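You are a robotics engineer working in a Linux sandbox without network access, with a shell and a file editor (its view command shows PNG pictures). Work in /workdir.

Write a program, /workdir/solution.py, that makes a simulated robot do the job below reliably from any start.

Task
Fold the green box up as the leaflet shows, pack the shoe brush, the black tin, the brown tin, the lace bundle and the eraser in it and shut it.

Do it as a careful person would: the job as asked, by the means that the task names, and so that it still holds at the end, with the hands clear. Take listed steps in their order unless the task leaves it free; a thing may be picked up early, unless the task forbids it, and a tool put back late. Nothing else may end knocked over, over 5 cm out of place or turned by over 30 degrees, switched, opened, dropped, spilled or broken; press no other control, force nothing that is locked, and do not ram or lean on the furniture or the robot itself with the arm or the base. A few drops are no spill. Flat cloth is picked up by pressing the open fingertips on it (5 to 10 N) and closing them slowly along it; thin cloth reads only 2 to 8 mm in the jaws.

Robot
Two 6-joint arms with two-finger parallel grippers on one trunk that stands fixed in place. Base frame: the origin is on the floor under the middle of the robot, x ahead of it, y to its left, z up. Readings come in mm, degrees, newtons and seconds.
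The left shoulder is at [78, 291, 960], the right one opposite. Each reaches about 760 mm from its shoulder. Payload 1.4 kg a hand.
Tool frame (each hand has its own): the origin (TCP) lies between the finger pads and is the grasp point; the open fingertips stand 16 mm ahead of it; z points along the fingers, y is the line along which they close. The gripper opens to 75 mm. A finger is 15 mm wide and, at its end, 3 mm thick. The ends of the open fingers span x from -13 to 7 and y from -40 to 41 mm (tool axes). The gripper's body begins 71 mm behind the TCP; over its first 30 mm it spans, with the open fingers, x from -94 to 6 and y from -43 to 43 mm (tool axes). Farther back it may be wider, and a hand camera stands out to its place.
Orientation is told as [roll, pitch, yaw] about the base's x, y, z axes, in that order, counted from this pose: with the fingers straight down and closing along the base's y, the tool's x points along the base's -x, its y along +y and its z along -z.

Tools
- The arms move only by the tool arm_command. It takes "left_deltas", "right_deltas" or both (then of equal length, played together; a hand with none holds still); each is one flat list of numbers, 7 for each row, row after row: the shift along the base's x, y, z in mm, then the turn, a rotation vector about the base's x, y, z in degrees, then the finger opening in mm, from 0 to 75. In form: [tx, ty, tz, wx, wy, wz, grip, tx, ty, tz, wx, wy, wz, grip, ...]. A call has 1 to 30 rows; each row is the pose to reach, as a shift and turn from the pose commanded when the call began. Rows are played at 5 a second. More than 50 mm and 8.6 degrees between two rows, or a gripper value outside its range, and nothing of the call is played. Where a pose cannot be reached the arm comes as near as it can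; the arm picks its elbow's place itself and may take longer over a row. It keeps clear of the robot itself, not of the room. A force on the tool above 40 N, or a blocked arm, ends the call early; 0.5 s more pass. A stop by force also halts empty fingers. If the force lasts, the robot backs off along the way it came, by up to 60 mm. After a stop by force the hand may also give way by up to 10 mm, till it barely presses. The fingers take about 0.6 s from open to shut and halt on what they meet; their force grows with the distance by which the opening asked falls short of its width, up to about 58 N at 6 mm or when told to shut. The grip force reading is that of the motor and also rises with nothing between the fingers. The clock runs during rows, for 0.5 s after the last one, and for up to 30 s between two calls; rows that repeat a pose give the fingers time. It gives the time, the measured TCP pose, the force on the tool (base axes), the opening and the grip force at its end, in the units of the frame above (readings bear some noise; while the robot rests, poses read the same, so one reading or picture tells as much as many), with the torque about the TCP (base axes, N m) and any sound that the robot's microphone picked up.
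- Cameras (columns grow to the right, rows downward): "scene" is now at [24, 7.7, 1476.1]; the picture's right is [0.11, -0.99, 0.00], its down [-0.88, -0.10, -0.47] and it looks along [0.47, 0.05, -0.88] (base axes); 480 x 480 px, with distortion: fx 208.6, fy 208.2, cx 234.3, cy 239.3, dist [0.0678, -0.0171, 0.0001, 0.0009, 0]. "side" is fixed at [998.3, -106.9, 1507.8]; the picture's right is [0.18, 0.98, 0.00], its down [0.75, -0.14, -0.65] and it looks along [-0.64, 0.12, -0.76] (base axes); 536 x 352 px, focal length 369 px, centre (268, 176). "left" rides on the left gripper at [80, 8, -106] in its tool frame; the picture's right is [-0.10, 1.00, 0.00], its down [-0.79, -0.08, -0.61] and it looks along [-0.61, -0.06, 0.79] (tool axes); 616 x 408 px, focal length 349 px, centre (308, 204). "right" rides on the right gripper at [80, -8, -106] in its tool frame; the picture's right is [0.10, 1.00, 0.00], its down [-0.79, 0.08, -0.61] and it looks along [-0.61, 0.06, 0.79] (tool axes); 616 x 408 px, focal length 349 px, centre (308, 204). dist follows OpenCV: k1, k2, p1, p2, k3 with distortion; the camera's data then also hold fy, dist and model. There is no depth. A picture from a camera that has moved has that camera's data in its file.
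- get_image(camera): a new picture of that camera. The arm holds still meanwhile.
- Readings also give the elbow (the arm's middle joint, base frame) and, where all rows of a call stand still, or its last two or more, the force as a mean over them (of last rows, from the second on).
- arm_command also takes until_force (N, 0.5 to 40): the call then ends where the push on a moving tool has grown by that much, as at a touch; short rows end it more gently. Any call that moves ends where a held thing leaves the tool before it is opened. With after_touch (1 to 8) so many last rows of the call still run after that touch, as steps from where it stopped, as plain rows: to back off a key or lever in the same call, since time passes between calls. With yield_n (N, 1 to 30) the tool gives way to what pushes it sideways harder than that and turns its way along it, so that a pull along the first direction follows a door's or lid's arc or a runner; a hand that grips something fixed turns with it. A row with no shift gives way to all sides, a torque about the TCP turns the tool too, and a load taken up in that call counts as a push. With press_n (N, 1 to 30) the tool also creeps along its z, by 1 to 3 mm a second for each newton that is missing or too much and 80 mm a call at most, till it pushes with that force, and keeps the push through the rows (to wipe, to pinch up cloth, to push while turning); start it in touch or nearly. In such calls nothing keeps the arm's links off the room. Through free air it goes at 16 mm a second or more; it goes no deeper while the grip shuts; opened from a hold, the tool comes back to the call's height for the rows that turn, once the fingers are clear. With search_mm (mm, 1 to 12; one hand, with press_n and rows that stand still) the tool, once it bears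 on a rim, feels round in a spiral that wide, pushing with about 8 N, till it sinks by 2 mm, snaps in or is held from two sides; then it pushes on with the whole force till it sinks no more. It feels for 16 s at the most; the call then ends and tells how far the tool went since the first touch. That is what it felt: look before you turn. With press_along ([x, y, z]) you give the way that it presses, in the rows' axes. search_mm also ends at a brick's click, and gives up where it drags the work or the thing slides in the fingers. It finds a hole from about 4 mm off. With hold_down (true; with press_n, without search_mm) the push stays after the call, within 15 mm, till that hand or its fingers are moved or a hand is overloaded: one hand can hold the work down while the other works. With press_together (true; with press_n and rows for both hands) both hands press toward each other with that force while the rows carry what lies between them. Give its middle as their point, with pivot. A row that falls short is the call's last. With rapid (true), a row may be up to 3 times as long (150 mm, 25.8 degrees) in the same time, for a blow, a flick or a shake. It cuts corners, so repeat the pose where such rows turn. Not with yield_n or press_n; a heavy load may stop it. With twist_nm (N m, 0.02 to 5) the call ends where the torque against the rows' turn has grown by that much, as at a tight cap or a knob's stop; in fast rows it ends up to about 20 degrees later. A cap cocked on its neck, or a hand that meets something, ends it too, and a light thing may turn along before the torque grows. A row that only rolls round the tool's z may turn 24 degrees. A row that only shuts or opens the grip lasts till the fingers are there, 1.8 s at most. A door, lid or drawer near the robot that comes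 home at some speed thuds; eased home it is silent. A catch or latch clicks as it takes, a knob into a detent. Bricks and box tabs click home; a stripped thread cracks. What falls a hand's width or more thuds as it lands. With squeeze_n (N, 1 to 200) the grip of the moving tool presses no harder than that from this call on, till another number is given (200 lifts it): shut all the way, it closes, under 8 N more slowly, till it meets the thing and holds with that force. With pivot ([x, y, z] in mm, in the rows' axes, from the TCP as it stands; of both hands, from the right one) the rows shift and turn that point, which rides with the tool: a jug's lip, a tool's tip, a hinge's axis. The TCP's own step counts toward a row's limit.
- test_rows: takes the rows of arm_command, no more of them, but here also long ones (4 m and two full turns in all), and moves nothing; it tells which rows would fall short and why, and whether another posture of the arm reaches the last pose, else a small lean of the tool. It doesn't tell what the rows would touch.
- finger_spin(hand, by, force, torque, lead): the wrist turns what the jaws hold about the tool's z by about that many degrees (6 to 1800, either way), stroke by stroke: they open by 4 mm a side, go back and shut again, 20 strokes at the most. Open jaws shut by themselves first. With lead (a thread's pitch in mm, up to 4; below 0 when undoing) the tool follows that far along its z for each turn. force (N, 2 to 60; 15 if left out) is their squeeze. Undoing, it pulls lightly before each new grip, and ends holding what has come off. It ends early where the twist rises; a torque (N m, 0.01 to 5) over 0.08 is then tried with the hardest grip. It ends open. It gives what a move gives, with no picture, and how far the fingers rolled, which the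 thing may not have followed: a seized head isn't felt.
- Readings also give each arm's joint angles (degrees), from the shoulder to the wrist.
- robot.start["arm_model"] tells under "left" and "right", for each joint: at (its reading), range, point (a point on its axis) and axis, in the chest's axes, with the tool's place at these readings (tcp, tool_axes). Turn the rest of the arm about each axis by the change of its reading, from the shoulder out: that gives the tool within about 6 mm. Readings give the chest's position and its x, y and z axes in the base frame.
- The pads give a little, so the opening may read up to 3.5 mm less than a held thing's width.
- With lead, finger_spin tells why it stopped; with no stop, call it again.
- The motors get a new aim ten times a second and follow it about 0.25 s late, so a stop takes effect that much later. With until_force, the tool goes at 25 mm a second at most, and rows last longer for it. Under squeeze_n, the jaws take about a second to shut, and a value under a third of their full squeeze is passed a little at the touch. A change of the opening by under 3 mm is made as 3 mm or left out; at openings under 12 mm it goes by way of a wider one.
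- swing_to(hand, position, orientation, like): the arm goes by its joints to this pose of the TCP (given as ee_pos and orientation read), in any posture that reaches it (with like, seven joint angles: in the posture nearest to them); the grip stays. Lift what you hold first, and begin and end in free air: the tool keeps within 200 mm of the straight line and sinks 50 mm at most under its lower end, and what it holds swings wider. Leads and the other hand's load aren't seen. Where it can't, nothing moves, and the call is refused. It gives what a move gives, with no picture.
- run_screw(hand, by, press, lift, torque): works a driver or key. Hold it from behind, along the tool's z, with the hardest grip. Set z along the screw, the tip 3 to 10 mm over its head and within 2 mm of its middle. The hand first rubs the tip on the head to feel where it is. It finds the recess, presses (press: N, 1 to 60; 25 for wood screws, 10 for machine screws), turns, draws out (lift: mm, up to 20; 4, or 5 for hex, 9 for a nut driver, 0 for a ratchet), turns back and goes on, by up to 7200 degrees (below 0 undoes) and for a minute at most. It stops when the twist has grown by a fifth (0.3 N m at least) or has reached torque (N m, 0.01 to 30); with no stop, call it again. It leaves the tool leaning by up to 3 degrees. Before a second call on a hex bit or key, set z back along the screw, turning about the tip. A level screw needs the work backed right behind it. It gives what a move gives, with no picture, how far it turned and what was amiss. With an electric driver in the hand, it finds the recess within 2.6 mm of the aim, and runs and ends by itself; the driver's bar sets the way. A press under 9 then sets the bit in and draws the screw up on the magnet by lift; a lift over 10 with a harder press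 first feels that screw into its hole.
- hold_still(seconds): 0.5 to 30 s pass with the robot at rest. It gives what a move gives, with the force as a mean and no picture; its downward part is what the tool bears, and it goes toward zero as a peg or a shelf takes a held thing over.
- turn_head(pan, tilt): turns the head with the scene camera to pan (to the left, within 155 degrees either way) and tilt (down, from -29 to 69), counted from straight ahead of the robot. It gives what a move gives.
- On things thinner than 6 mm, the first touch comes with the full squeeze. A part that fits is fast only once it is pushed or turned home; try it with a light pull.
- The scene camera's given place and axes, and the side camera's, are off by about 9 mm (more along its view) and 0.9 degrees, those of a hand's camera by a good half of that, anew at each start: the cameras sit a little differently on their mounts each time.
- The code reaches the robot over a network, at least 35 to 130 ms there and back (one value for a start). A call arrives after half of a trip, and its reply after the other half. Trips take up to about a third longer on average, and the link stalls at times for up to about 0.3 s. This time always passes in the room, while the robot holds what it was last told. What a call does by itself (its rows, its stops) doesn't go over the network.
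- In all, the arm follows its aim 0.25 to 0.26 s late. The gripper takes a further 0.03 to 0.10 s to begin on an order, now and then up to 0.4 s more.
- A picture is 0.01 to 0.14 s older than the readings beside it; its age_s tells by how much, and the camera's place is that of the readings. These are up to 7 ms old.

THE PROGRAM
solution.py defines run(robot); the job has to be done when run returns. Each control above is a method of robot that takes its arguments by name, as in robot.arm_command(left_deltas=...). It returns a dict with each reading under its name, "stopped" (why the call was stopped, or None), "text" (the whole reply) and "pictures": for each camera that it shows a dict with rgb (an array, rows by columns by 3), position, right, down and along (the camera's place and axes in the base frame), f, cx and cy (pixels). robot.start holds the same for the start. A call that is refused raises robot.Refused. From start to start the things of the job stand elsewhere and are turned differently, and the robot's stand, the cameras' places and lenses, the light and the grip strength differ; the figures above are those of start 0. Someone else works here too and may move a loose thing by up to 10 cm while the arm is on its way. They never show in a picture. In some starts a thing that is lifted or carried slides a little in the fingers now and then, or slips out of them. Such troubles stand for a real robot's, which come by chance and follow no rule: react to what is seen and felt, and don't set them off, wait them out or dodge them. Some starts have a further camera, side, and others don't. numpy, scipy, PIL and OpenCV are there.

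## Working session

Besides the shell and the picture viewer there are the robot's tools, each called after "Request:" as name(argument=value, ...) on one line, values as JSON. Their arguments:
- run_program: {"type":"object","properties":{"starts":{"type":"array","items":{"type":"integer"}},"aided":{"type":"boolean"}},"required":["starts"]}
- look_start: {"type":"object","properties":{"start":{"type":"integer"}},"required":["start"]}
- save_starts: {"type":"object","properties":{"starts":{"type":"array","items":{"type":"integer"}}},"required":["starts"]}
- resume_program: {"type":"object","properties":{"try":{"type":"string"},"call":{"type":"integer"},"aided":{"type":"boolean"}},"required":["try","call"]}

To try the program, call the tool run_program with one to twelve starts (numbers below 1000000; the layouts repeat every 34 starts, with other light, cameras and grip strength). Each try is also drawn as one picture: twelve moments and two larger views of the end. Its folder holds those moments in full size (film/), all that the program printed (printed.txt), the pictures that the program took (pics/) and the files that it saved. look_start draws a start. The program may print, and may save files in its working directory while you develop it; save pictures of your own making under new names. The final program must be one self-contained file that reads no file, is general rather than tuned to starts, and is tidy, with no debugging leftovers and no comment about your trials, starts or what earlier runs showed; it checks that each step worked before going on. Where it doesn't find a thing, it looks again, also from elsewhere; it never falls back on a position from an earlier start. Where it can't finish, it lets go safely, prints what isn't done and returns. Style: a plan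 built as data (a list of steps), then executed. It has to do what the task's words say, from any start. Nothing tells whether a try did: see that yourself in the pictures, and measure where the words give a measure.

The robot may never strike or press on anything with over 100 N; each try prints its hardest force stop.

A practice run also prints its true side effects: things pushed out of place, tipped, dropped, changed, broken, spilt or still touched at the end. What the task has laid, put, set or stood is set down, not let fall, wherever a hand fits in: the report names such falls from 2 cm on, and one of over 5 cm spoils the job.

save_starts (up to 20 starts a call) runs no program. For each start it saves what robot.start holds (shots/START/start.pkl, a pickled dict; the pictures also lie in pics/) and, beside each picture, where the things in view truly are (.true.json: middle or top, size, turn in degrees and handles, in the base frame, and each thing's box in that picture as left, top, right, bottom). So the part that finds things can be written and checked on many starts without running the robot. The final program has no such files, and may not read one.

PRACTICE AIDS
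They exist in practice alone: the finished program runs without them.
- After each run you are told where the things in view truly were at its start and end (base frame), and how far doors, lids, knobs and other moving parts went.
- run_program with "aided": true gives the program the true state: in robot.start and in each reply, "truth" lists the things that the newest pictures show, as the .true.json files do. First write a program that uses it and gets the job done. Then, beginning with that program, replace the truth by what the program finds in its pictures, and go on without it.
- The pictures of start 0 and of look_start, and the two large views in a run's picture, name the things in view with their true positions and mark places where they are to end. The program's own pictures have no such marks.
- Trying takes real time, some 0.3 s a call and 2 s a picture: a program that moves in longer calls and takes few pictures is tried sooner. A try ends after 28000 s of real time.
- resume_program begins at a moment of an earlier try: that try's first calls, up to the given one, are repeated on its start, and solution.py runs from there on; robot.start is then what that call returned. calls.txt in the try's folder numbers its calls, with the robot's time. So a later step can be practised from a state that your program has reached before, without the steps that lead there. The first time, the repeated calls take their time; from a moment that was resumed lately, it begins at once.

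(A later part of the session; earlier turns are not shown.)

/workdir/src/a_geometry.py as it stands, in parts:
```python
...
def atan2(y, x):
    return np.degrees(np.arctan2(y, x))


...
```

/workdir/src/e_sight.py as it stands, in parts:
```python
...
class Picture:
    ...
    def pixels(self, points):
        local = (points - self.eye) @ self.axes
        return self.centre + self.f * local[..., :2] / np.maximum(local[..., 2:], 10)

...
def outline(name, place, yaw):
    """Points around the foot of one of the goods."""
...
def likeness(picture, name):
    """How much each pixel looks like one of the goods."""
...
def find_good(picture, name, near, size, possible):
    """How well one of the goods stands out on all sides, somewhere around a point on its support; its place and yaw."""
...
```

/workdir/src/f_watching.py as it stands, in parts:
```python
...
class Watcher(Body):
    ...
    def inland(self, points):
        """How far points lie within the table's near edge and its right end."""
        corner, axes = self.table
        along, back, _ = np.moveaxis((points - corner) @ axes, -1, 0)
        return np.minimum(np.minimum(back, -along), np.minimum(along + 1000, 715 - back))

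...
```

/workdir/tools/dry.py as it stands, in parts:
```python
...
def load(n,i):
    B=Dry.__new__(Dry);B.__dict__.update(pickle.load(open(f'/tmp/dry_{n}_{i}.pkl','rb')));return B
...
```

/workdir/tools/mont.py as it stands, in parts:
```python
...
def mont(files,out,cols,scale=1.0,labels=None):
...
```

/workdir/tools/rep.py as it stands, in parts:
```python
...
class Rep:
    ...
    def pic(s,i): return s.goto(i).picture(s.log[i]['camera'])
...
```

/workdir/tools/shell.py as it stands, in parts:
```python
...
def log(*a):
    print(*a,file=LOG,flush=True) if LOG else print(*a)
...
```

```bash
cd /workdir; cat src/e_*
```

```text
# ---------------------------------------------------------------- seeing

def marks():
    """Points along the outlines: their panel, place, way along the edge, way out of the panel, and if the edge is cut."""
    found = []
    for i, (name, (_, _, _, corners)) in enumerate(PANELS.items()):
        hinges = [p for other, p in PANELS.items() if name in (other, p[0])]
        for a, b in zip(corners, np.roll(corners, -1, 0)):
            along = unit(b - a)
            out = cross(along, Z) * np.sign(dot(cross(along, Z), a - corners.mean(0)))
            cut = all(abs(np.array([a, b]) @ p[1] - p[2]).max() > .1 for p in hinges)
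            found += [(i, a + t * along, along, out, cut) for t in spread(4, norm(b - a) - 4, 6) if norm(b - a) > 11]
    return [np.array(column) for column in zip(*found)]


MARK_PANELS, MARKS, MARK_ALONG, MARK_OUT, MARK_CUT = marks()
CARRIES = np.array([[other in family(name) for name in PANELS] for other in PANELS])
BORDERS = np.array([np.resize(ConvexHull(panel[3][:, :2]).equations, (8, 3)) for panel in PANELS.values()])
GRAIN = 4   # pixels to a cell of the coarse pictures


def ramp(value, low, high):
    return np.clip((value - low) / (high - low), 0, 1)


def logarithmic(rgb):
    return np.log(cv2.GaussianBlur(rgb.astype(np.float32), (0, 0), .7) + 5)


def wood_samples(rgb):
    """The colours of some pixels that show wood, less what they would be in white light."""
    colours = logarithmic(rgb)[::6, ::6].reshape(-1, 3)
    r, g, b = colours.T
    return colours[(abs(r - b - .5) < .25) & (abs(r - g - .17) < .15) & (g > 4.5)] - np.float32([.155, 0, -.28])


class Picture:
    """A picture with its camera's true place and axes, and with what the robot itself hides marked out."""

    def __init__(self, data, eye, axes, white, balls, fingers=()):
        self.eye, self.axes, self.rgb = eye, axes, data["rgb"]
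        self.f, self.centre = data["f"], np.array([data["cx"], data["cy"]]) - .5
        if "dist" in data:
            seen, plain = (np.c_[np.diag([self.f, fy, 0])[:, :2], [*self.centre, 1]] for fy in (data["fy"], self.f))
            self.rgb = cv2.undistort(self.rgb, seen, np.array(data["dist"], float), None, plain)
        self.colours = r, g, b = np.moveaxis(logarithmic(self.rgb) - white, 2, 0)
        self.green = ramp(np.minimum(g - r, g - b + .15), .04, .3)
        height, width = r.shape
        cells = np.stack(np.meshgrid(np.arange(width // GRAIN), np.arange(height // GRAIN)), -1)
        rays = self.rays((cells + .5) * GRAIN - .5)
        radii, far = np.resize(RADII, len(balls)) + 8, norm(balls - eye)
        hidden = (rays @ (balls - eye).T > np.sqrt(np.maximum(far ** 2 - radii ** 2, 0)) + 1e6 * (far < radii)).any(-1)
        sides = (BEAM[0] + np.array([[-1], [1]]) * (BEAM[2] + 10) - eye) / (rays[..., None, :] + 1e-9)
        hidden = np.uint8(hidden | (np.maximum(sides.min(-2).max(-1), 0) < sides.max(-2).min(-1)))
        for points in fingers:
            cv2.fillConvexPoly(hidden, cv2.convexHull(np.int32(self.pixels(points) / GRAIN)), 1)
        clear = np.float32(1 - cv2.dilate(hidden, np.ones((5, 5) if len(fingers) else (1, 1))))
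        self.clear = cv2.resize(clear, (width, height))
        self.votes = (2 * cv2.resize(self.green, clear.shape[::-1], interpolation=cv2.INTER_AREA) - 1) * clear
        self.doubt = np.repeat([1, .25], 3)   # how far the camera may be shifted and turned from where it is taken to be
        self.slip, self.certainty = np.zeros(6), np.zeros((6, 6))

    def pixels(self, points):
        local = (points - self.eye) @ self.axes
        return self.centre + self.f * local[..., :2] / np.maximum(local[..., 2:], 10)

    def rays(self, pixels):
        return unit(np.concatenate([(pixels - self.centre) / self.f, np.ones_like(pixels[..., :1])], -1)) @ self.axes.T

    def at(self, layer, pixels):
        return map_coordinates(layer, [pixels[..., 1], pixels[..., 0]], order=1)

    def focus(self):
        """A point ahead of the camera, about where a hand's fingers are."""
        return self.eye + 130 * self.axes[:, 2]

    def nudge(self, twist):
        turn, focus = rot(twist[3:]), self.focus()
        self.eye, self.axes, self.slip = focus + twist[:3] + turn @ (self.eye - focus), turn @ self.axes, self.slip + twist

    def agreement(self, box):
        """How many more cells are green than not where this box would be seen."""
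        shape = np.zeros_like(self.votes)
        for name, points in EDGES.items():
            cv2.fillPoly(shape, [np.int32(8 * ((self.pixels(box.on(name, points)) + .5) / GRAIN - .5))], 1, shift=3)
        return np.vdot(shape, self.votes)

    def visible(self, box):
        """The marks at which green should end: their panels, places, pixels and the way out of the green."""
        R, t = (np.array(part) for part in zip(*(box.frames[name] for name in PANELS)))
        eyes = apply(R.swapaxes(1, 2), self.eye - t)
        faces, axes = np.sign(eyes[:, 2]) * CARD / 2, R[MARK_PANELS]
        points, out = t[MARK_PANELS] + apply(axes, MARKS + faces[MARK_PANELS, None] * Z), apply(axes, MARK_OUT)
        pixels, far = self.pixels(points), norm(points - self.eye)
        normals = unit(self.pixels(points + apply(axes, MARK_ALONG)) - pixels)[:, ::-1] * [1, -1]
        widths = dot(self.pixels(points + out) - pixels, normals)
        normals *= np.sign(widths)[:, None]
        rays = self.rays(pixels + normals * np.array([-3, 2, 5])[:, None, None])[:, None] @ R
        depths = (faces - eyes[:, 2])[:, None] / (rays[..., 2] + 1e-9)
        hits = eyes[:, None, :2] + depths[..., None] * rays[..., :2]
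        met = (hits @ BORDERS[..., :2].swapaxes(1, 2) + BORDERS[:, None, :, 2]).max(-1) < 1.5
        depths = np.where(met & (depths > 0) & (np.arange(len(R))[:, None] != MARK_PANELS), depths, np.inf).min(1)
        cut = MARK_CUT & (dot(out, self.eye - points) * CARD * self.f / far ** 2 > 1.3)
        good = (depths[:2].min(0) > far + 1) & (cut | np.isinf(depths[1:].min(0))) & (abs(widths) > .2 * self.f / far)
        good &= (self.at(self.clear, pixels) > .9) & ((points - self.eye) @ self.axes[:, 2] > 40)
        return MARK_PANELS[good], points[good], pixels[good], normals[good]

    def edges(self, box, reach):
        """How far out from its marks the green really ends, and how a change of the box or the camera moves them."""
        panels, points, pixels, normals = self.visible(box)
        steps, rows = np.arange(-reach - 3, reach + 3.1, .5), np.arange(len(points))
        lines = pixels[:, None] + steps[:, None] * normals[:, None]
        green, clear = self.at(self.green, lines), self.at(self.clear, lines) > .5
        sums = np.cumsum(green, 1)
        inside, outside = (sums[:, 5:-7] - sums[:, :-12]) / 5, (sums[:, 11:-1] - sums[:, 6:-6]) / 5
        drops = (inside - outside) * clear[:, :-12] * clear[:, 12:] * (inside > .55)
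        best = (drops * np.exp(-.4 * (steps[6:-6] / reach) ** 2)).argmax(1)
        slopes = np.maximum(-np.diff(green, axis=1), 0)[rows[:, None], best[:, None] + np.arange(2, 10)]
        offsets = steps[best + 6] + slopes @ np.linspace(-1.75, 1.75, 8) / (slopes.sum(1) + 1e-6)
        depth = (points - self.eye) @ self.axes[:, 2]
        pull = np.c_[self.f * normals, -dot(normals, pixels - self.centre)] @ self.axes.T / depth[:, None]
        origins, axes = (np.array(part) for part in zip((box.origin, Z), *map(box.crease, PANELS)))
        turns = np.radians(dot(pull[:, None], cross(axes, points[:, None] - origins)))
        turns[:, 1:] *= CARRIES[panels]
        moves = np.c_[pull[:, :2], turns, -pull, -np.radians(cross(points - self.focus(), pull))]
        return np.where(drops[rows, best] > .25, offsets, np.inf), moves


def place_roughly(box, pictures, loose=(), step=32):
    """The box moved, and its loose folds turned, till it covers the green in the pictures best."""
    def rating(change):
        now = box.changed(change)
        return areas @ [picture.agreement(now) for picture in pictures] - 4 * abs(change[3:]).sum() - 4 * norm(change[:3])

    areas = np.array([(GRAIN * norm(box.origin - picture.eye) / picture.f) ** 2 for picture in pictures])
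    moves = np.eye(3 + len(PANELS))
    best = 0 * moves[0]
    slides = [np.r_[box.R[:2, :2] @ m[:2], m[2], best[3:]] for m in
              np.array([(1, 0, 0), (0, 1, 0), (0, 0, .4), (.7, 0, .3), (-.7, 0, .3)]) for m in (m, -m)]
    while step >= 2:
        if step in (32, 8):
            for i in (3 + list(PANELS).index(name) for name in loose):
                angles = np.r_[0, np.arange(0, 105, 6) - box.folds[list(PANELS)[i - 3]]]
                best = max((best + (a - best[i]) * moves[i] for a in angles), key=rating)
        for _ in range(8):
            better = max([best] + [best + step * slide for slide in slides], key=rating)
            if better is best:
                break
            best = better
        step //= 2
    return box.changed(best)


def fit(box, pictures, freedom, reaches=(12, 12, 8, 8, 5, 5, 3, 3)):
    """The box, and each camera, moved within their freedom onto the edges; also the share of marks that found one."""
    count = len(freedom)
    priors, change = np.concatenate([freedom] + [picture.doubt for picture in pictures]) ** -2., np.zeros(count)
    for reach in reaches:
        matrix = np.diag(priors)
        vector, found = -priors * np.concatenate([change] + [picture.slip for picture in pictures]), []
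        for i, picture in enumerate(pictures):
            offsets, moves = picture.edges(box.changed(change), reach)
            weighted = moves.T * .4 / (1 + (offsets / max(reach / 3, 1)) ** 2) / max(reach / 4, 1) ** 2
            columns = np.r_[:count, count + 6 * i:count + 6 * i + 6]
            matrix[np.ix_(columns, columns)] += weighted @ moves
            vector[columns] += weighted @ np.nan_to_num(offsets, posinf=0)
            picture.certainty = (weighted @ moves)[count:, count:]
            found.append(abs(offsets) < 2)
        step = np.linalg.solve(matrix, vector)
        change += step[:count]
        for picture, twist in zip(pictures, step[count:].reshape(-1, 6)):
            picture.nudge(twist)
    found = np.concatenate(found)
    return box.changed(change), found.sum() / (len(found) + 10)


def freedom(shift, turn, fold=.01, loose=()):
    return np.array([shift, shift, turn, .01] + [15 if name in loose else fold for name in list(PANELS)[1:]])


def locate(picture, box):
    """Move a camera whose place is only roughly known till the box's edges fit; gives the share of them that do."""
    seen = place_roughly(box, [picture], step=16)
    turn = box.R @ seen.R.T
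    picture.eye, picture.axes = box.origin + turn @ (picture.eye - seen.origin), turn @ picture.axes
    picture.doubt, doubt = np.repeat([20, 4], 3), picture.doubt
    share = fit(box, [picture], freedom(.01, .01), np.ceil(np.geomspace(picture.f / 14, 3, 14)))[1]
    picture.doubt, picture.slip = doubt, np.zeros(6)
    return share


FINGER_EDGE = np.array([(6.5, 43.5, -2), (6.5, 40.1, 14.8), (6.5, 39.3, 16), (6.5, 37.7, 16), (-5.5, 37.5, 16), (-24, 37.5, -2.5)])
FINGER_ENDS = np.array([(6.5, -38.5, 16), (6.5, 38.5, 16)])


def fingertips(hand, pictures):
    """The pixels at which a hand's camera shows the ends of the open fingers."""
    camera, ends = copy.copy(pictures[0]), []
    camera.eye, camera.axes = hand.mount
    roots = [cv2.GaussianBlur(np.sqrt(picture.rgb.astype(np.float32)).sum(2), (0, 0), .8) for picture in pictures]
    slopes = [(cv2.Sobel(root, -1, 1, 0), cv2.Sobel(root, -1, 0, 1)) for root in roots]
    for side, end in zip((-1, 1), FINGER_ENDS):
        corners = camera.pixels(FINGER_EDGE * [1, side, 1])
        points, normals = (np.array(part) for part in zip(*(
            (a + (b - a) * t, side * unit(b - a)[::-1] * [-1, 1]) for a, b in zip(corners, corners[1:])
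            for count in [int(min(norm(b - a), 14))] for t in (np.arange(count) + .5) / count)))
        best = np.zeros(2)
        for span in (np.arange(-32, 33), np.linspace(-1.2, 1.2, 17)):
            shifts = best + np.array(list(itertools.product(span, span)))
            pixels = shifts[:, None] + points
            contrast = sum(np.clip(camera.at(across, pixels) * normals[:, 0] + camera.at(down, pixels) * normals[:, 1], -30, 45)
                           for across, down in slopes)
            best = shifts[contrast.sum(1).argmax()]
        ends.append(camera.pixels(end) + best)
    return np.array(ends)


def calibrate(views, touches, box):
    """Fit the arms' errors to pictures located on the blank and to touches of it; gives the blank where it then is."""
    sigmas = np.r_[1.2, [2.5] * 5, 10, 10, 3, [4] * 3, [.5] * 3, .01, .04, .04, .2, .2, .01, [.15] * 6]
    known = []
    for hand, pictures in views.items():
        reads, focus, axes = (np.array(part) for part in zip(*((p.read, p.focus(), p.axes) for p in pictures)))
        spreads = [np.linalg.inv(p.certainty + 1e-4 * np.eye(6)) + np.diag(np.repeat([.7, .22], 3) ** 2) for p in pictures]
        known.append((hand, copy.copy(pictures[0]), reads, hand.weight(reads), focus, axes,
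                      np.linalg.inv(np.linalg.cholesky(spreads)), fingertips(hand, pictures)))

    def residuals(x):
        out, turn = [x[:3] / [9, 9, 1]], rot(x[2] * Z)
        for errors, (hand, camera, reads, weight, focus, axes, scales, ends) in zip(x[3:].reshape(2, 27), known):
            eyes, views = hand.camera(reads, errors, weight)
            misses = np.c_[eyes + 130 * views[..., 2] - (focus - box.origin) @ turn.T - box.origin - x[:3] * [1, 1, 0],
                           rotvec(views @ (turn @ axes).swapaxes(1, 2))]
            camera.eye, camera.axes = hand.mount[0] + errors[9:12], rot(errors[12:15]) @ hand.mount[1]
            out += [apply(scales, misses).ravel(), 2 * (camera.pixels(FINGER_ENDS) - ends).ravel(), errors / sigmas]
            for read, tip in touches[hand]:
                p, R = hand.chain(read + hand.misreading(read, errors))[:2]
                out.append([2 * ((p + R @ tip)[2] + errors[8] - TABLE - CARD)])
        return np.concatenate(out)

    result = least_squares(residuals, np.zeros(57), loss="soft_l1", f_scale=2)
    for hand, errors in zip(views, result.x[3:].reshape(2, 27)):
        hand.errors, hand.target = errors, hand.target - hand.misreading(hand.read) + hand.misreading(hand.read, errors)
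    return Box(*(box.where + result.x[:3]))


def grid(middle, size, scale, yaw=0.):
    """Points on the level plane around a point: rows run along x, columns along y."""
    span = np.arange(-size, size + 1, scale)
    return middle + np.stack(np.meshgrid(span, span, 0, indexing="ij"), -1)[:, :, 0] @ yawed(yaw).T


def from_above(picture, layer, points):
    return np.float32(picture.at(layer * picture.clear, picture.pixels(points)))


def match(shapes, middle, scale, yaws):
    """Where weighted outlines (map, corners, weight) fit their maps best: the mean rating, and x, y and yaw."""
    half = int(max(norm(corners[:, :2]).max() for _, corners, _ in shapes) / scale) + 2
    maps = {id(plane): plane for plane, _, _ in shapes}

    def rate(yaw):
        stamps = {key: np.zeros((2 * half + 1,) * 2, np.float32) for key in maps}
        for plane, corners, weight in shapes:
            cells = corners[:, :2] @ yawed(yaw)[:2, :2].T / scale + half
            cv2.fillPoly(stamps[id(plane)], [np.int32(8 * cells[:, ::-1])], weight, shift=3)
        rating = sum(cv2.filter2D(maps[key], -1, stamp, borderType=cv2.BORDER_CONSTANT) for key, stamp in stamps.items())
        cell = np.array(np.unravel_index(rating.argmax(), rating.shape))
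        return rating.max() / sum(abs(stamp).sum() for stamp in stamps.values()), *(middle[:2] + scale * (cell - len(rating) // 2)), yaw

    best = max(map(rate, yaws))
    if len(yaws) > 1:
        best = max(map(rate, best[3] + (yaws[1] - yaws[0]) * np.linspace(-.6, .6, 7)))
    return best[0], np.array(best[1:])


def band(a, b, width):
    """A level strip along the line from a to b, on its left side or, with a width below 0, on its right."""
    a, b = np.array([a, b], float)
    side = width * unit(b - a)[::-1] * [-1, 1]
    return np.array([a, b, b + side, a + side])


def find_blank(picture):
    middle = np.array([400, 100, TABLE])
    green = from_above(picture, 2 * picture.green - 1, grid(middle, 600, 6))
    rating, where = match([(green, panel[3], 1) for panel in PANELS.values()], middle, 6, np.arange(0, 360, 6.))
    return Box(*where) if rating > .25 else None


# The table's own axes begin at its near right corner and run to the right and away from the robot.
TABLE_OUTLINE = np.array([(-1000, 0), (0, 0), (0, 345), (165, 345), (165, 715), (-100, 715)])


def woodiness(picture):
    r, g, b = picture.colours
    return ramp(r - b, .16, .32) * ramp(g, -.6, -.3)


def find_table(picture, near):
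    """The place and the axes of the table's near right corner."""
    wood = from_above(picture, 2 * woodiness(picture) - 1, grid(near, 1000, 5))
    strips = [(wood, band(a, b, 25 * side), side) for side in (-1, 1) for a, b in zip(TABLE_OUTLINE, TABLE_OUTLINE[1:])]
    rating, (x, y, yaw) = match(strips, near, 5, np.arange(-130, 20, 3.))
    return rating, np.array([x, y, TABLE]), yawed(yaw)


def find_leaflet(picture, corner, axes):
    """The place and the axes of the middle of the leaflet's foot."""
    r, g, b = picture.colours
    near = corner + axes @ [-500, 400, 0]
    white, wood = (from_above(picture, 2 * layer - 1, grid(near, 360, 4))
                   for layer in (ramp(r - b, .25, .12) * ramp(g, -.1, .1), woodiness(picture)))
    foot = band((-210, 0), (210, 0), 30)
    x, y, yaw = match([(wood, band((-240, -22), (240, -22), 60), 1), (white, foot, 1), (wood, foot, -1)],
                      near, 4, atan2(axes[1, 0], axes[0, 0]) + np.arange(-21, 22, 3.))[1]
    return np.array([x, y, TABLE]), yawed(yaw)


# The length, width and height of each of the goods, and the middle height of the part that shows its colour.
GOODS = {"shoe brush": (110, 34, 23, 19), "black tin": (55, 55, 20, 12), "brown tin": (55, 55, 20, 12),
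         "lace bundle": (74, 24, 17, 10), "eraser": (50, 30, 20, 10)}


def outline(name, place, yaw):
    """Points around the foot of one of the goods."""
    length, width = GOODS[name][:2]
    turns = np.arange(0, 360, 30.)
    points = np.c_[cos(turns), sin(turns), 0 * turns]
    if length != width:
        points = np.clip(2 * points, -1, 1)
    return place + points * [length / 2, width / 2, 0] @ yawed(yaw).T


def as_block(name, place, yaw, margin=0):
    half = np.array(GOODS[name][:3]) / 2
    return place + half * Z, yawed(yaw), half * ([.9, .9, 1] if half[0] == half[1] else 1) + margin


def likeness(picture, name):
    """How much each pixel looks like one of the goods."""
    r, g, b = picture.colours
    if name == "black tin":
        return ramp(g, -.3, -.75) * ramp(abs(r - g - .04), .24, .16)
    if name == "brown tin":
        return ramp(r - g, .22, .36) * ramp(g - b, .22, .34) * ramp(g, 0, -.25)
    if name == "lace bundle":
        return np.maximum(ramp(r - g, .25, .42) * ramp(g - b, .38, .28), .6 * ramp(g, -.2, 0) * ramp(abs(r - b - .1), .22, .14) * ramp(r - g, -.1, -.03))
    if name == "eraser":
        return ramp(g - b, .45, .65) * ramp(r - g, .42, .32) * ramp(r - g, -.1, 0)
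    return ramp(g, -.45, .25) ** 2 * ramp(abs(r - g - .17), .14, .08) * ramp(abs(g - b - .36), .24, .16)


def find_good(picture, name, near, size, possible):
    """How well one of the goods stands out on all sides, somewhere around a point on its support; its place and yaw."""
    length, width, _, height = GOODS[name]
    scale, layer, round_one = 2 if size < 200 else 4, likeness(picture, name), length == width
    inside, yaws = np.array([length, width]) * (.8 if round_one else .92), np.arange(0, 90, 30.) if round_one else np.arange(0, 180, 9.)

    def mean(plane, sides):
        return cv2.blur(plane, tuple(2 * np.int32(sides[::-1] / scale / 2) + 1), borderType=cv2.BORDER_CONSTANT)

    def rate(points):
        plane = from_above(picture, layer, points + height * Z)
        around = [np.roll(mean(plane, np.where(np.arange(2) == axis, 10, inside)), side * round((extent / 2 + 9) / scale), axis)
                  for axis, extent in enumerate((length, width)) for side in (-1, 1)]
        return (mean(plane, inside) - (np.max(around, 0) + np.mean(around, 0)) / 2) * (norm(points - near) < size) * possible(points)

    places = np.array([grid(near, size + length / 2 + 20, scale, yaw) for yaw in yaws])
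    ratings = np.array([rate(points) for points in places])
    best = ratings >= .85 * ratings.max()
    ratings, places, yaws = ratings[best], places[best], yaws[best.nonzero()[0]]
    weights = (ratings - ratings.min() + 1e-3) * (norm(places - places[ratings.argmax()]) < 20)
    return ratings.max(), weights @ places / weights.sum(), atan2(weights @ sin(2 * yaws), weights @ cos(2 * yaws)) / 2
```

```bash
cd /workdir; cat tools/rep.py tools/mont.py tools/dv.py; ls runs/072_start2/pics | grep png | sed -n 20,28p
```

```text
"""offline replay of recorded pictures"""
from shell import *
from mont import mont
from PIL import Image
import json
class Rep:
    def __init__(s,run):
        s.dir=glob.glob(f'/workdir/runs/{run}')[0];s.r=pickle.load(open(s.dir+'/rec.pkl','rb'));s.start=s.r['start'];s.log=s.r['log'];s.B=Job(s)
        s.files=[f for f in sorted(glob.glob(s.dir+'/pics/*.png'),key=lambda f:int(os.path.basename(f).split('_')[0])) if not os.path.basename(f).startswith('000')][-len(s.log):]
    def index(s,n): return [int(os.path.basename(f).split('_')[0]) for f in s.files].index(n)
    def get_image(s,camera):
        f=s.files[s.i];d=json.load(open(f[:-3]+'json'));d['rgb']=np.array(Image.open(f).convert('RGB'));s.i+=1;return dict(pictures={camera:d})
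    def goto(s,i):
        s.i=i;B=s.B;e=s.log[i];B.hands=B.left,B.right=copy.deepcopy(e['hands']);B.head=e['head'];B.box=e['box'] and Box(*e['box'][0],e['box'][1]);B.goods=dict(e['goods']);return B
    def pic(s,i): return s.goto(i).picture(s.log[i]['camera'])
    def box(s,i): return truebox(s.log[i]['T'])
def draw(P,box,reach=4,wire=False):
    im=np.uint8(255*(P.rgb/255)**.8*(.6+.4*P.clear[...,None])).copy();_,_,px,nn=P.visible(box);off=P.edges(box,reach)[0]
    if wire:
        for n,p in PANELS.items():
            c=box.on(n,np.concatenate([np.linspace(a,b,12) for a,b in zip(p[3],np.roll(p[3],-1,0))]));c=c[(c-P.eye)@P.axes[:,2]>30]
            for q in P.pixels(c): cv2.circle(im,tuple(np.int32(np.clip(q,-999,1999))),1,(255,255,255),-1)
    for p,o in zip(px,off): cv2.circle(im,tuple(np.int32(p*8+.5)),9,(255,0,0) if abs(o)<2 else (255,255,0) if abs(o)<99 else (0,200,255),-1,shift=3)
    return Image.fromarray(im)
import sys
from PIL import Image, ImageDraw
def mont(files,out,cols,scale=1.0,labels=None):
    ims=[Image.open(f).convert('RGB') if isinstance(f,str) else f for f in files]
    ims=[i.resize((int(i.width*scale),int(i.height*scale)),Image.LANCZOS) for i in ims]
    w=max(i.width for i in ims);h=max(i.height for i in ims)
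    rows=(len(ims)+cols-1)//cols
    M=Image.new('RGB',(w*cols,h*rows))
    for k,i in enumerate(ims):
        M.paste(i,((k%cols)*w,(k//cols)*h))
        l=labels[k] if labels else (files[k][-40:] if isinstance(files[k],str) else str(k))
        ImageDraw.Draw(M).text(((k%cols)*w+3,(k//cols)*h+3),l,fill=(255,255,0))
    M.save(out)
if __name__=='__main__':
    mont(sys.argv[4:],sys.argv[1],int(sys.argv[2]),float(sys.argv[3]))
"""development shell: loads src/*"""
import sys,os,glob,pickle,time
sys.path.insert(0,'/workdir/tools')
for _f in sorted(glob.glob('/workdir/src/*.py')): exec(compile(open(_f).read(),_f,'exec'),globals())
np.set_printoptions(precision=1,suppress=True,linewidth=200)
TN={'left side':'left','right side':'right','front wall':'front','wall top':'top','inner wall':'inner','back wall':'back','left lid wing':'left wing','right lid wing':'right wing','lid flap':'tuck','tuck flap':'tuck','tuck':'tuck'}
def things(r): t=r.get('truth',[]);return {x['name']:x for x in (t['things'] if isinstance(t,dict) else t)}
def short(n): return n if ' ' not in n else ''.join(w[0] for w in n.split())
070_right.png
072_right.png
076_right.png
089_scene.png
090_scene.png
092_right.png
095_left.png
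098_scene.png
099_left.png
```

```bash
cd /workdir; cat > /tmp/g.py <<'E'
from rep import *
ims=[];lab=[]
for run,idx in(('072_start2',range(20,23)),('072_start1',None),('072_start3',range(217,223))):
    R=Rep(run)
    if idx is None: idx=[62,63,64]
    for i in idx: ims.append(Image.open(R.files[i]).convert('RGB'));lab.append(f'{run} {i} '+R.log[i]['camera'])
mont(ims,'v/a.png',4,.6,lab)
E
./py /tmp/g.py
```

```text
(no output)
```

View /workdir/v/a.png

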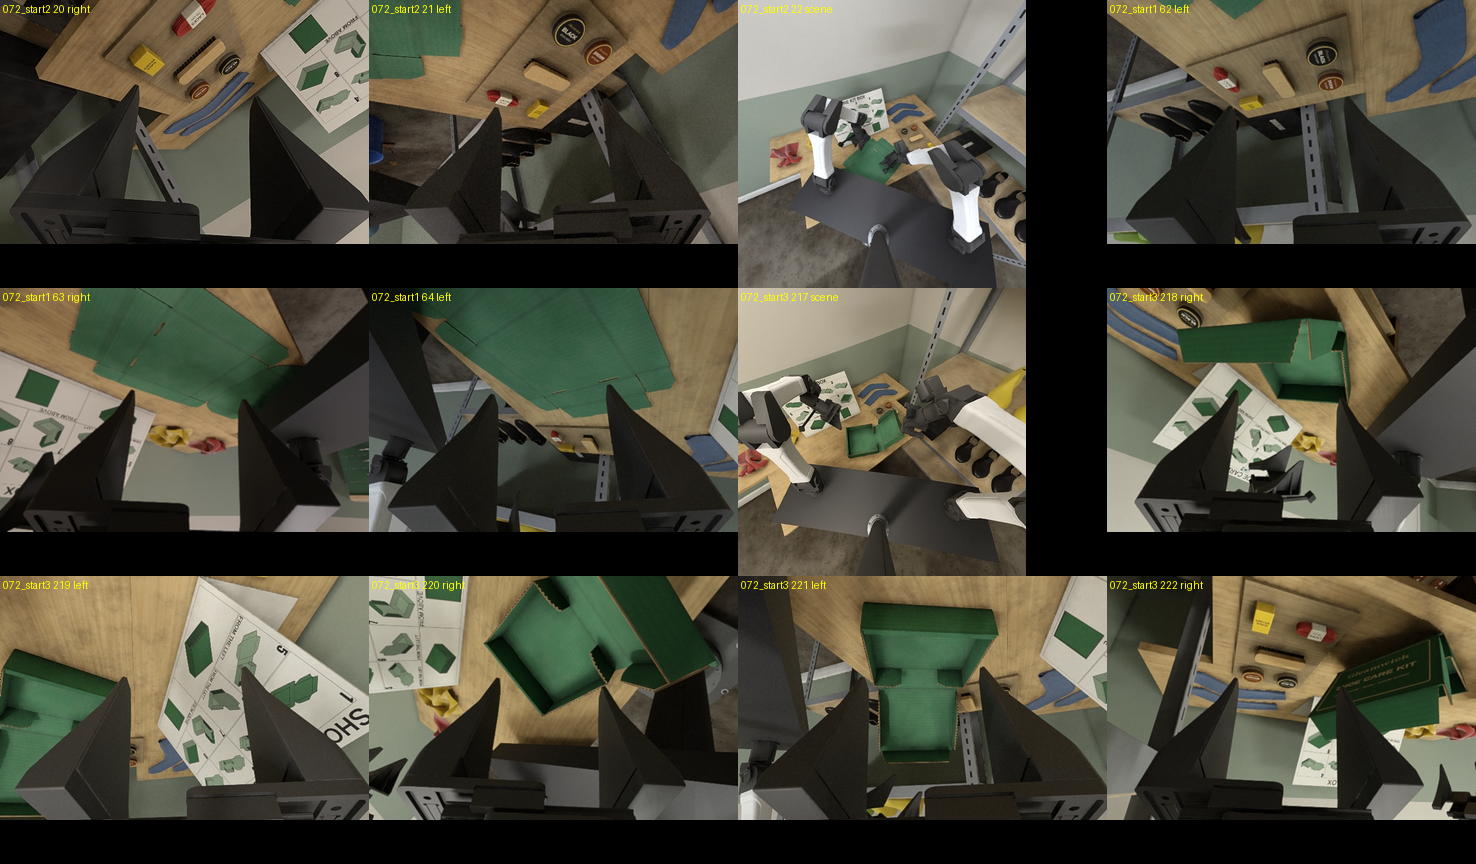

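```bash
cd /workdir; cat > /tmp/g.py <<'E'
from rep import *
R=Rep('072_start2');st=pickle.load(open(R.dir+'/state_0.pkl','rb'));ims=[]
for i in(20,21):
    for k in range(i-3,i): R.pic(k)
    P=R.pic(i);B=R.B;B.table=st['table'];print(B.table[0],atan2(B.table[1][1,0],B.table[1][0,0]))
    im=P.rgb.copy();T=R.log[i]['T'];mid=np.array([600,-80,745.])
    for n in GOODS:
        r,p,y=find_good(P,n,mid,190,lambda q:B.inland(q)>5);r2,p2,_=find_good(P,n,np.r_[T[n]['centre'][:2],749],25,lambda q:B.inland(q)>5)
        print(n,round(r,2),p-T[n]['centre'],round(r2,2),p2-T[n]['centre'])
        for q in P.pixels(outline(n,p+12*Z,y)): cv2.circle(im,tuple(np.int32(q)),2,(0,255,255),-1)
    for a,b in zip(TABLE_OUTLINE,TABLE_OUTLINE[1:]):
        for q in P.pixels(B.table[0]+np.c_[np.linspace(a,b,60),np.zeros(60)]@B.table[1].T): cv2.circle(im,tuple(np.int32(np.clip(q,-999,1999))),1,(255,0,255),-1)
    ims+=[Image.fromarray(im),Image.fromarray(np.uint8(255*likeness(P,'black tin')*P.clear)).convert('RGB')]
mont(ims,'v/a.png',2,1)
E
./py /tmp/g.py
```

```text
[ 558.  -356.9  740. ] -45.4
shoe brush 0.56 [  1.   10.5 -15. ] 0.55 [ -3.9   6.1 -11. ]
black tin 0.64 [ 103.  -184.8  -14. ] 0.52 [-18.1 -15.1 -10. ]
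brown tin 0.61 [  2.    9.4 -14. ] 0.65 [ -4.5   4.7 -10. ]
lace bundle 0.59 [ -0.2   5.3 -13. ] 0.63 [-3.3  2.2 -9. ]
eraser 0.6 [ -3.8   2.  -14. ] 0.62 [ -5.3   2.1 -10. ]
[ 558.  -356.9  740. ] -45.4
shoe brush 0.65 [ -2.7 -11.3 -15. ] 0.64 [ -3.9  -5.9 -11. ]
black tin 0.55 [  83.9 -204.9  -14. ] 0.52 [ -0.2   4.1 -10. ]
brown tin 0.68 [  0.6  -9.3 -14. ] 0.68 [ -1.8  -4.8 -10. ]
lace bundle 0.58 [ -4.8 -12.  -13. ] 0.59 [-4.1 -6.5 -9. ]
eraser 0.4 [  3.8  -2.7 -14. ] 0.41 [  2.8   2.2 -10. ]
```

View /workdir/v/a.png

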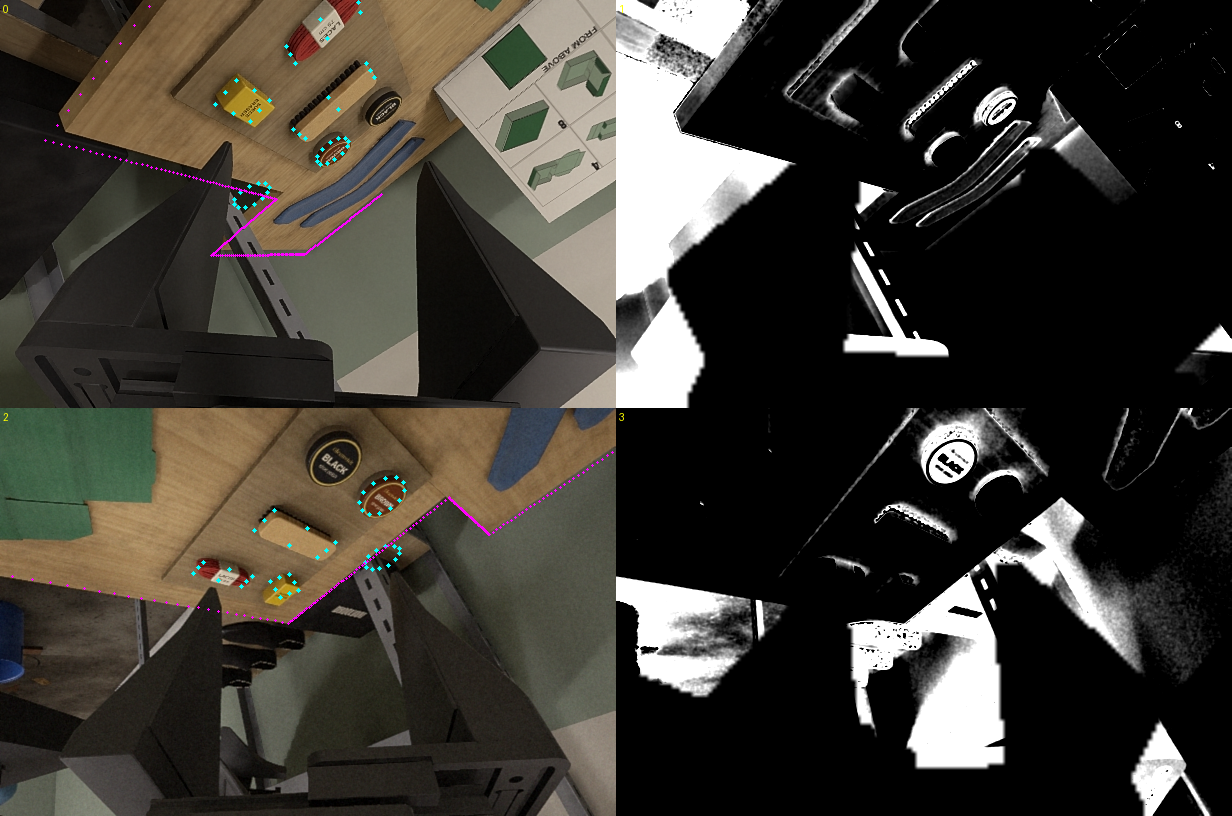

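```bash
cd /workdir; ls runs/072_start2; grep -n "^ *20[5-9]\b" runs/072_start2/calls.txt | cut -c1-260; cat tools/dry.py tools/why.py tools/all.sh
```

```text
calls.txt
detail.txt
film
film.png
log.txt
pics
printed.txt
rec.pkl
solution.py
state_0.pkl
state_1.pkl
205:205 418.1 s get_image
206:206 423.0 s arm_command
207:207 424.1 s arm_command
208:208 430.1 s arm_command
209:209 430.3 s get_image
"""dry run against an ideal robot: python3 tools/dry.py START..."""
from dv import *
from fake import Fake
_act=Hand.actual
Hand.actual=lambda h: getattr(h,'target',None) if hasattr(h,'target') else _act(h)
class Dry(Job):
    def __init__(s,n):
        r=Fake(n);super().__init__(r);T=s.T=things(r.start);g=T['green box'];s.box=Box(*g['centre'][:2],g['yaw']);s.out=[]
        s.note_furniture(s.picture('scene'));s.find_board();s.stand_back()
    def find_goods(s,names):
        for n in names: t=s.T[n];s.goods[n]=np.r_[t['centre'][:2],749.],t['yaw']+90*(n=='eraser')
    def see(s,*a): return 1
    def picture(s,n):
        r=super().picture(n)
        return r
    def inspect(s,*a): pass
    def grasp(s,h,g,**o): super().grasp(h,g,**o);h.opening=g or s.width
    def pinch(s,h,m,t): s.width=t-1;super().pinch(h,m,t)
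    def fetch(s,n,slot): r=super().fetch(n,slot);s.width=r[1];s.out.append(f'{r[0].name[0]}{s.transfer(n,s.picks(n),s.box,slot,s.goods)[0]:.0f}');return r
    def work(s,h,w,*a,**k):
        super().work(h,w,*a,**k)
        if k.get('rest')==4: h.opening=8.5
    def choose(s,*a): s.last=r=super().choose(*a);return r
    def begin(s,h,m,*a):
        s.out.append(f'{h.name[0] if h else "-"}{s.last[0]:.0f}');return super().begin(h,m,*a)
    def shift(s,p): s.out.append('>%d,%d,%d'%tuple(p-s.box.where));super().shift(p)
def go(n,B=None,steps=None,save=None):
    B=B or Dry(n);t00=time.process_time()
    for i,st in enumerate(PLAN):
        if steps and i not in steps: continue
        if save: pickle.dump({k:v for k,v in B.__dict__.items() if k not in('last',)},open(f'/tmp/dry_{n}_{i}.pkl','wb'))
        B.out=[];t=time.process_time()
        try:
            for k in range(3):
                if not done(B,st,0): st.action(B,st.thing);B.look(st.loose)
        except Exception as e:
            print(f'{i}:',*B.out,'FAIL',repr(e) if not isinstance(e,Trouble) else e,B.box.where.round(),end=' ');break
        print(f'{i}:',*B.out,f'({time.process_time()-t:.0f})' if time.process_time()-t>25 else '',end='| ',flush=True)
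    print('cpu',round(time.process_time()-t00),'rows',B.robot.rows//2);return B
def load(n,i):
    B=Dry.__new__(Dry);B.__dict__.update(pickle.load(open(f'/tmp/dry_{n}_{i}.pkl','rb')));return B
if __name__=='__main__':
    for n in sys.argv[1:]: print(n,end=') ');go(int(n),save=True)
from dry import *
from mont import mont
from PIL import Image
def explain(B,moves,place,spots=None,press=0,n=4,hands=None):
    pl=np.array([place],float);rows=[]
    for m in moves:
        for h in hands or B.hands:
            p,R,g,w=m.elsewhere(pl);a=h.solve(p,R)[0];w=w[0]
            if h.room(a).min()<-130 or np.isnan(a).any(): continue
            aim=h.aim(a,h.torques(a,w));bl=h.balls(a,g);ba=h.balls(aim,g)
            c=dict(room=3*h.room(a).min(),raim=3*h.room(aim).min(),slack=3*h.slack(a,aim).min()+8,baim=gaps(ba,[BEAM]).min()+5,beam=gaps(bl,[BEAM]).min()-5,furn=gaps(bl,B.furniture[1:]).min()-5,tuck=tucked(bl).min()-15,fit=m.fit)
            rows.append((min(c.values())-m.cost,h,m,c,bl,ba,p[0],w,a))
    for sc,h,m,c,bl,ba,p,w,a in sorted(rows,key=lambda r:-r[0])[:n]:
        J=np.minimum(a-h.low,h.high-a).min(0).argmin()+1
        print(h.name[0],[x if not isinstance(x,tuple) else [float(y) for y in x] for x in m.arguments if not isinstance(x,list) and np.ndim(x)<2],round(sc),' '.join(f'{k}={v:.0f}' for k,v in c.items() if v<30),f'J{J}',end=' ')
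        if spots is not None and sc>-10:
            k=sum(m.kept<m.held);f=w[:k,:3]*[1,1,0];bx=[Box(*place,b.folds) for b in m.keys[4]][:k]
            room,balls,spot,turn=B.holds(B.other(h),spots,-press*Z-.7*f[norm(f).argmax()],bx[::-2])
            if not len(room): print('no holds');continue
            tw=75-100*abs(np.cross((p[:k]-bx[0].place(spot)[:,None])/1000,f)[...,2]+w[:k,5]).max(1)
            d=[between(balls[:,j],t[:k])-10 for j,t in enumerate((bl,ba,ba))];al=np.min([room,tw,*d],0);i=al.argmax()
            print('holds',len(room),spot[i][:2],'room',round(room[i]),'twist',round(tw[i]),'apart',[round(x[i]) for x in d],end='')
        print()
def topview(B,boxes=(),k=2.,balls=(),side=False):
    im=np.full((int(800/k),int(1200/k),3),255,np.uint8)
    P=(lambda p:np.c_[(650-p[:,1])/k,(1400-p[:,2])/k].astype(np.int32)) if side else (lambda p:np.c_[(650-p[:,1])/k,(780-p[:,0])/k].astype(np.int32))
    for m,A,h in B.furniture+[COLUMN]:
        c=m+(np.array(list(itertools.product((-1,1),repeat=3)))*h)@A.T;cv2.polylines(im,[cv2.convexHull(P(c))],True,(150,150,150))
    c,ax=B.table;cv2.polylines(im,[P(c+np.c_[TABLE_OUTLINE,np.zeros(6)]@ax.T)],False,(0,0,255))
    for b,col in zip([B.box]+list(boxes),[(0,160,0),(255,0,0),(0,0,0),(200,0,200)]*5):
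        for name,p in PANELS.items(): cv2.polylines(im,[P(b.on(name,p[3]))],True,col)
    for bs,col in zip([h.balls(h.target,h.grip) for h in B.hands]+list(balls),[(255,120,0),(0,150,255),(255,0,255),(120,120,0)]*5):
        for b,r in zip(P(bs),RADII): cv2.circle(im,tuple(b.tolist()),int(r/k),col)
    return Image.fromarray(im)
def show(B,**k): mont([topview(B,**k),topview(B,side=True,**k)],'/workdir/v/a.png',2,1,['',''])
def fail(n,i):
    import traceback
    B=load(n,i);st=PLAN[i];B.out=[]
    try:
        for k in range(3):
            if not done(B,st,0): st.action(B,st.thing);B.look(st.loose)
    except Trouble as e:
        tb=e.__traceback__;fr=[]
        while tb: fr.append(tb.tb_frame);tb=tb.tb_next
        print(B.out,e,'<'.join(f'{f.f_code.co_name}:{f.f_lineno}' for f in fr[:0:-1]));return B,[f.f_locals for f in fr[::-1]]
    print(B.out);return B,None
#!/bin/bash
# all.sh layouts...: dry runs on two cores, results in /tmp/dry/N.txt
mkdir -p /tmp/dry; cd /workdir
echo "$@" | tr ' ' '\n' | xargs -P2 -I{} sh -c './py tools/dry.py {} > /tmp/dry/{}.txt 2>&1'
for n in "$@"; do cat /tmp/dry/$n.txt; done
```

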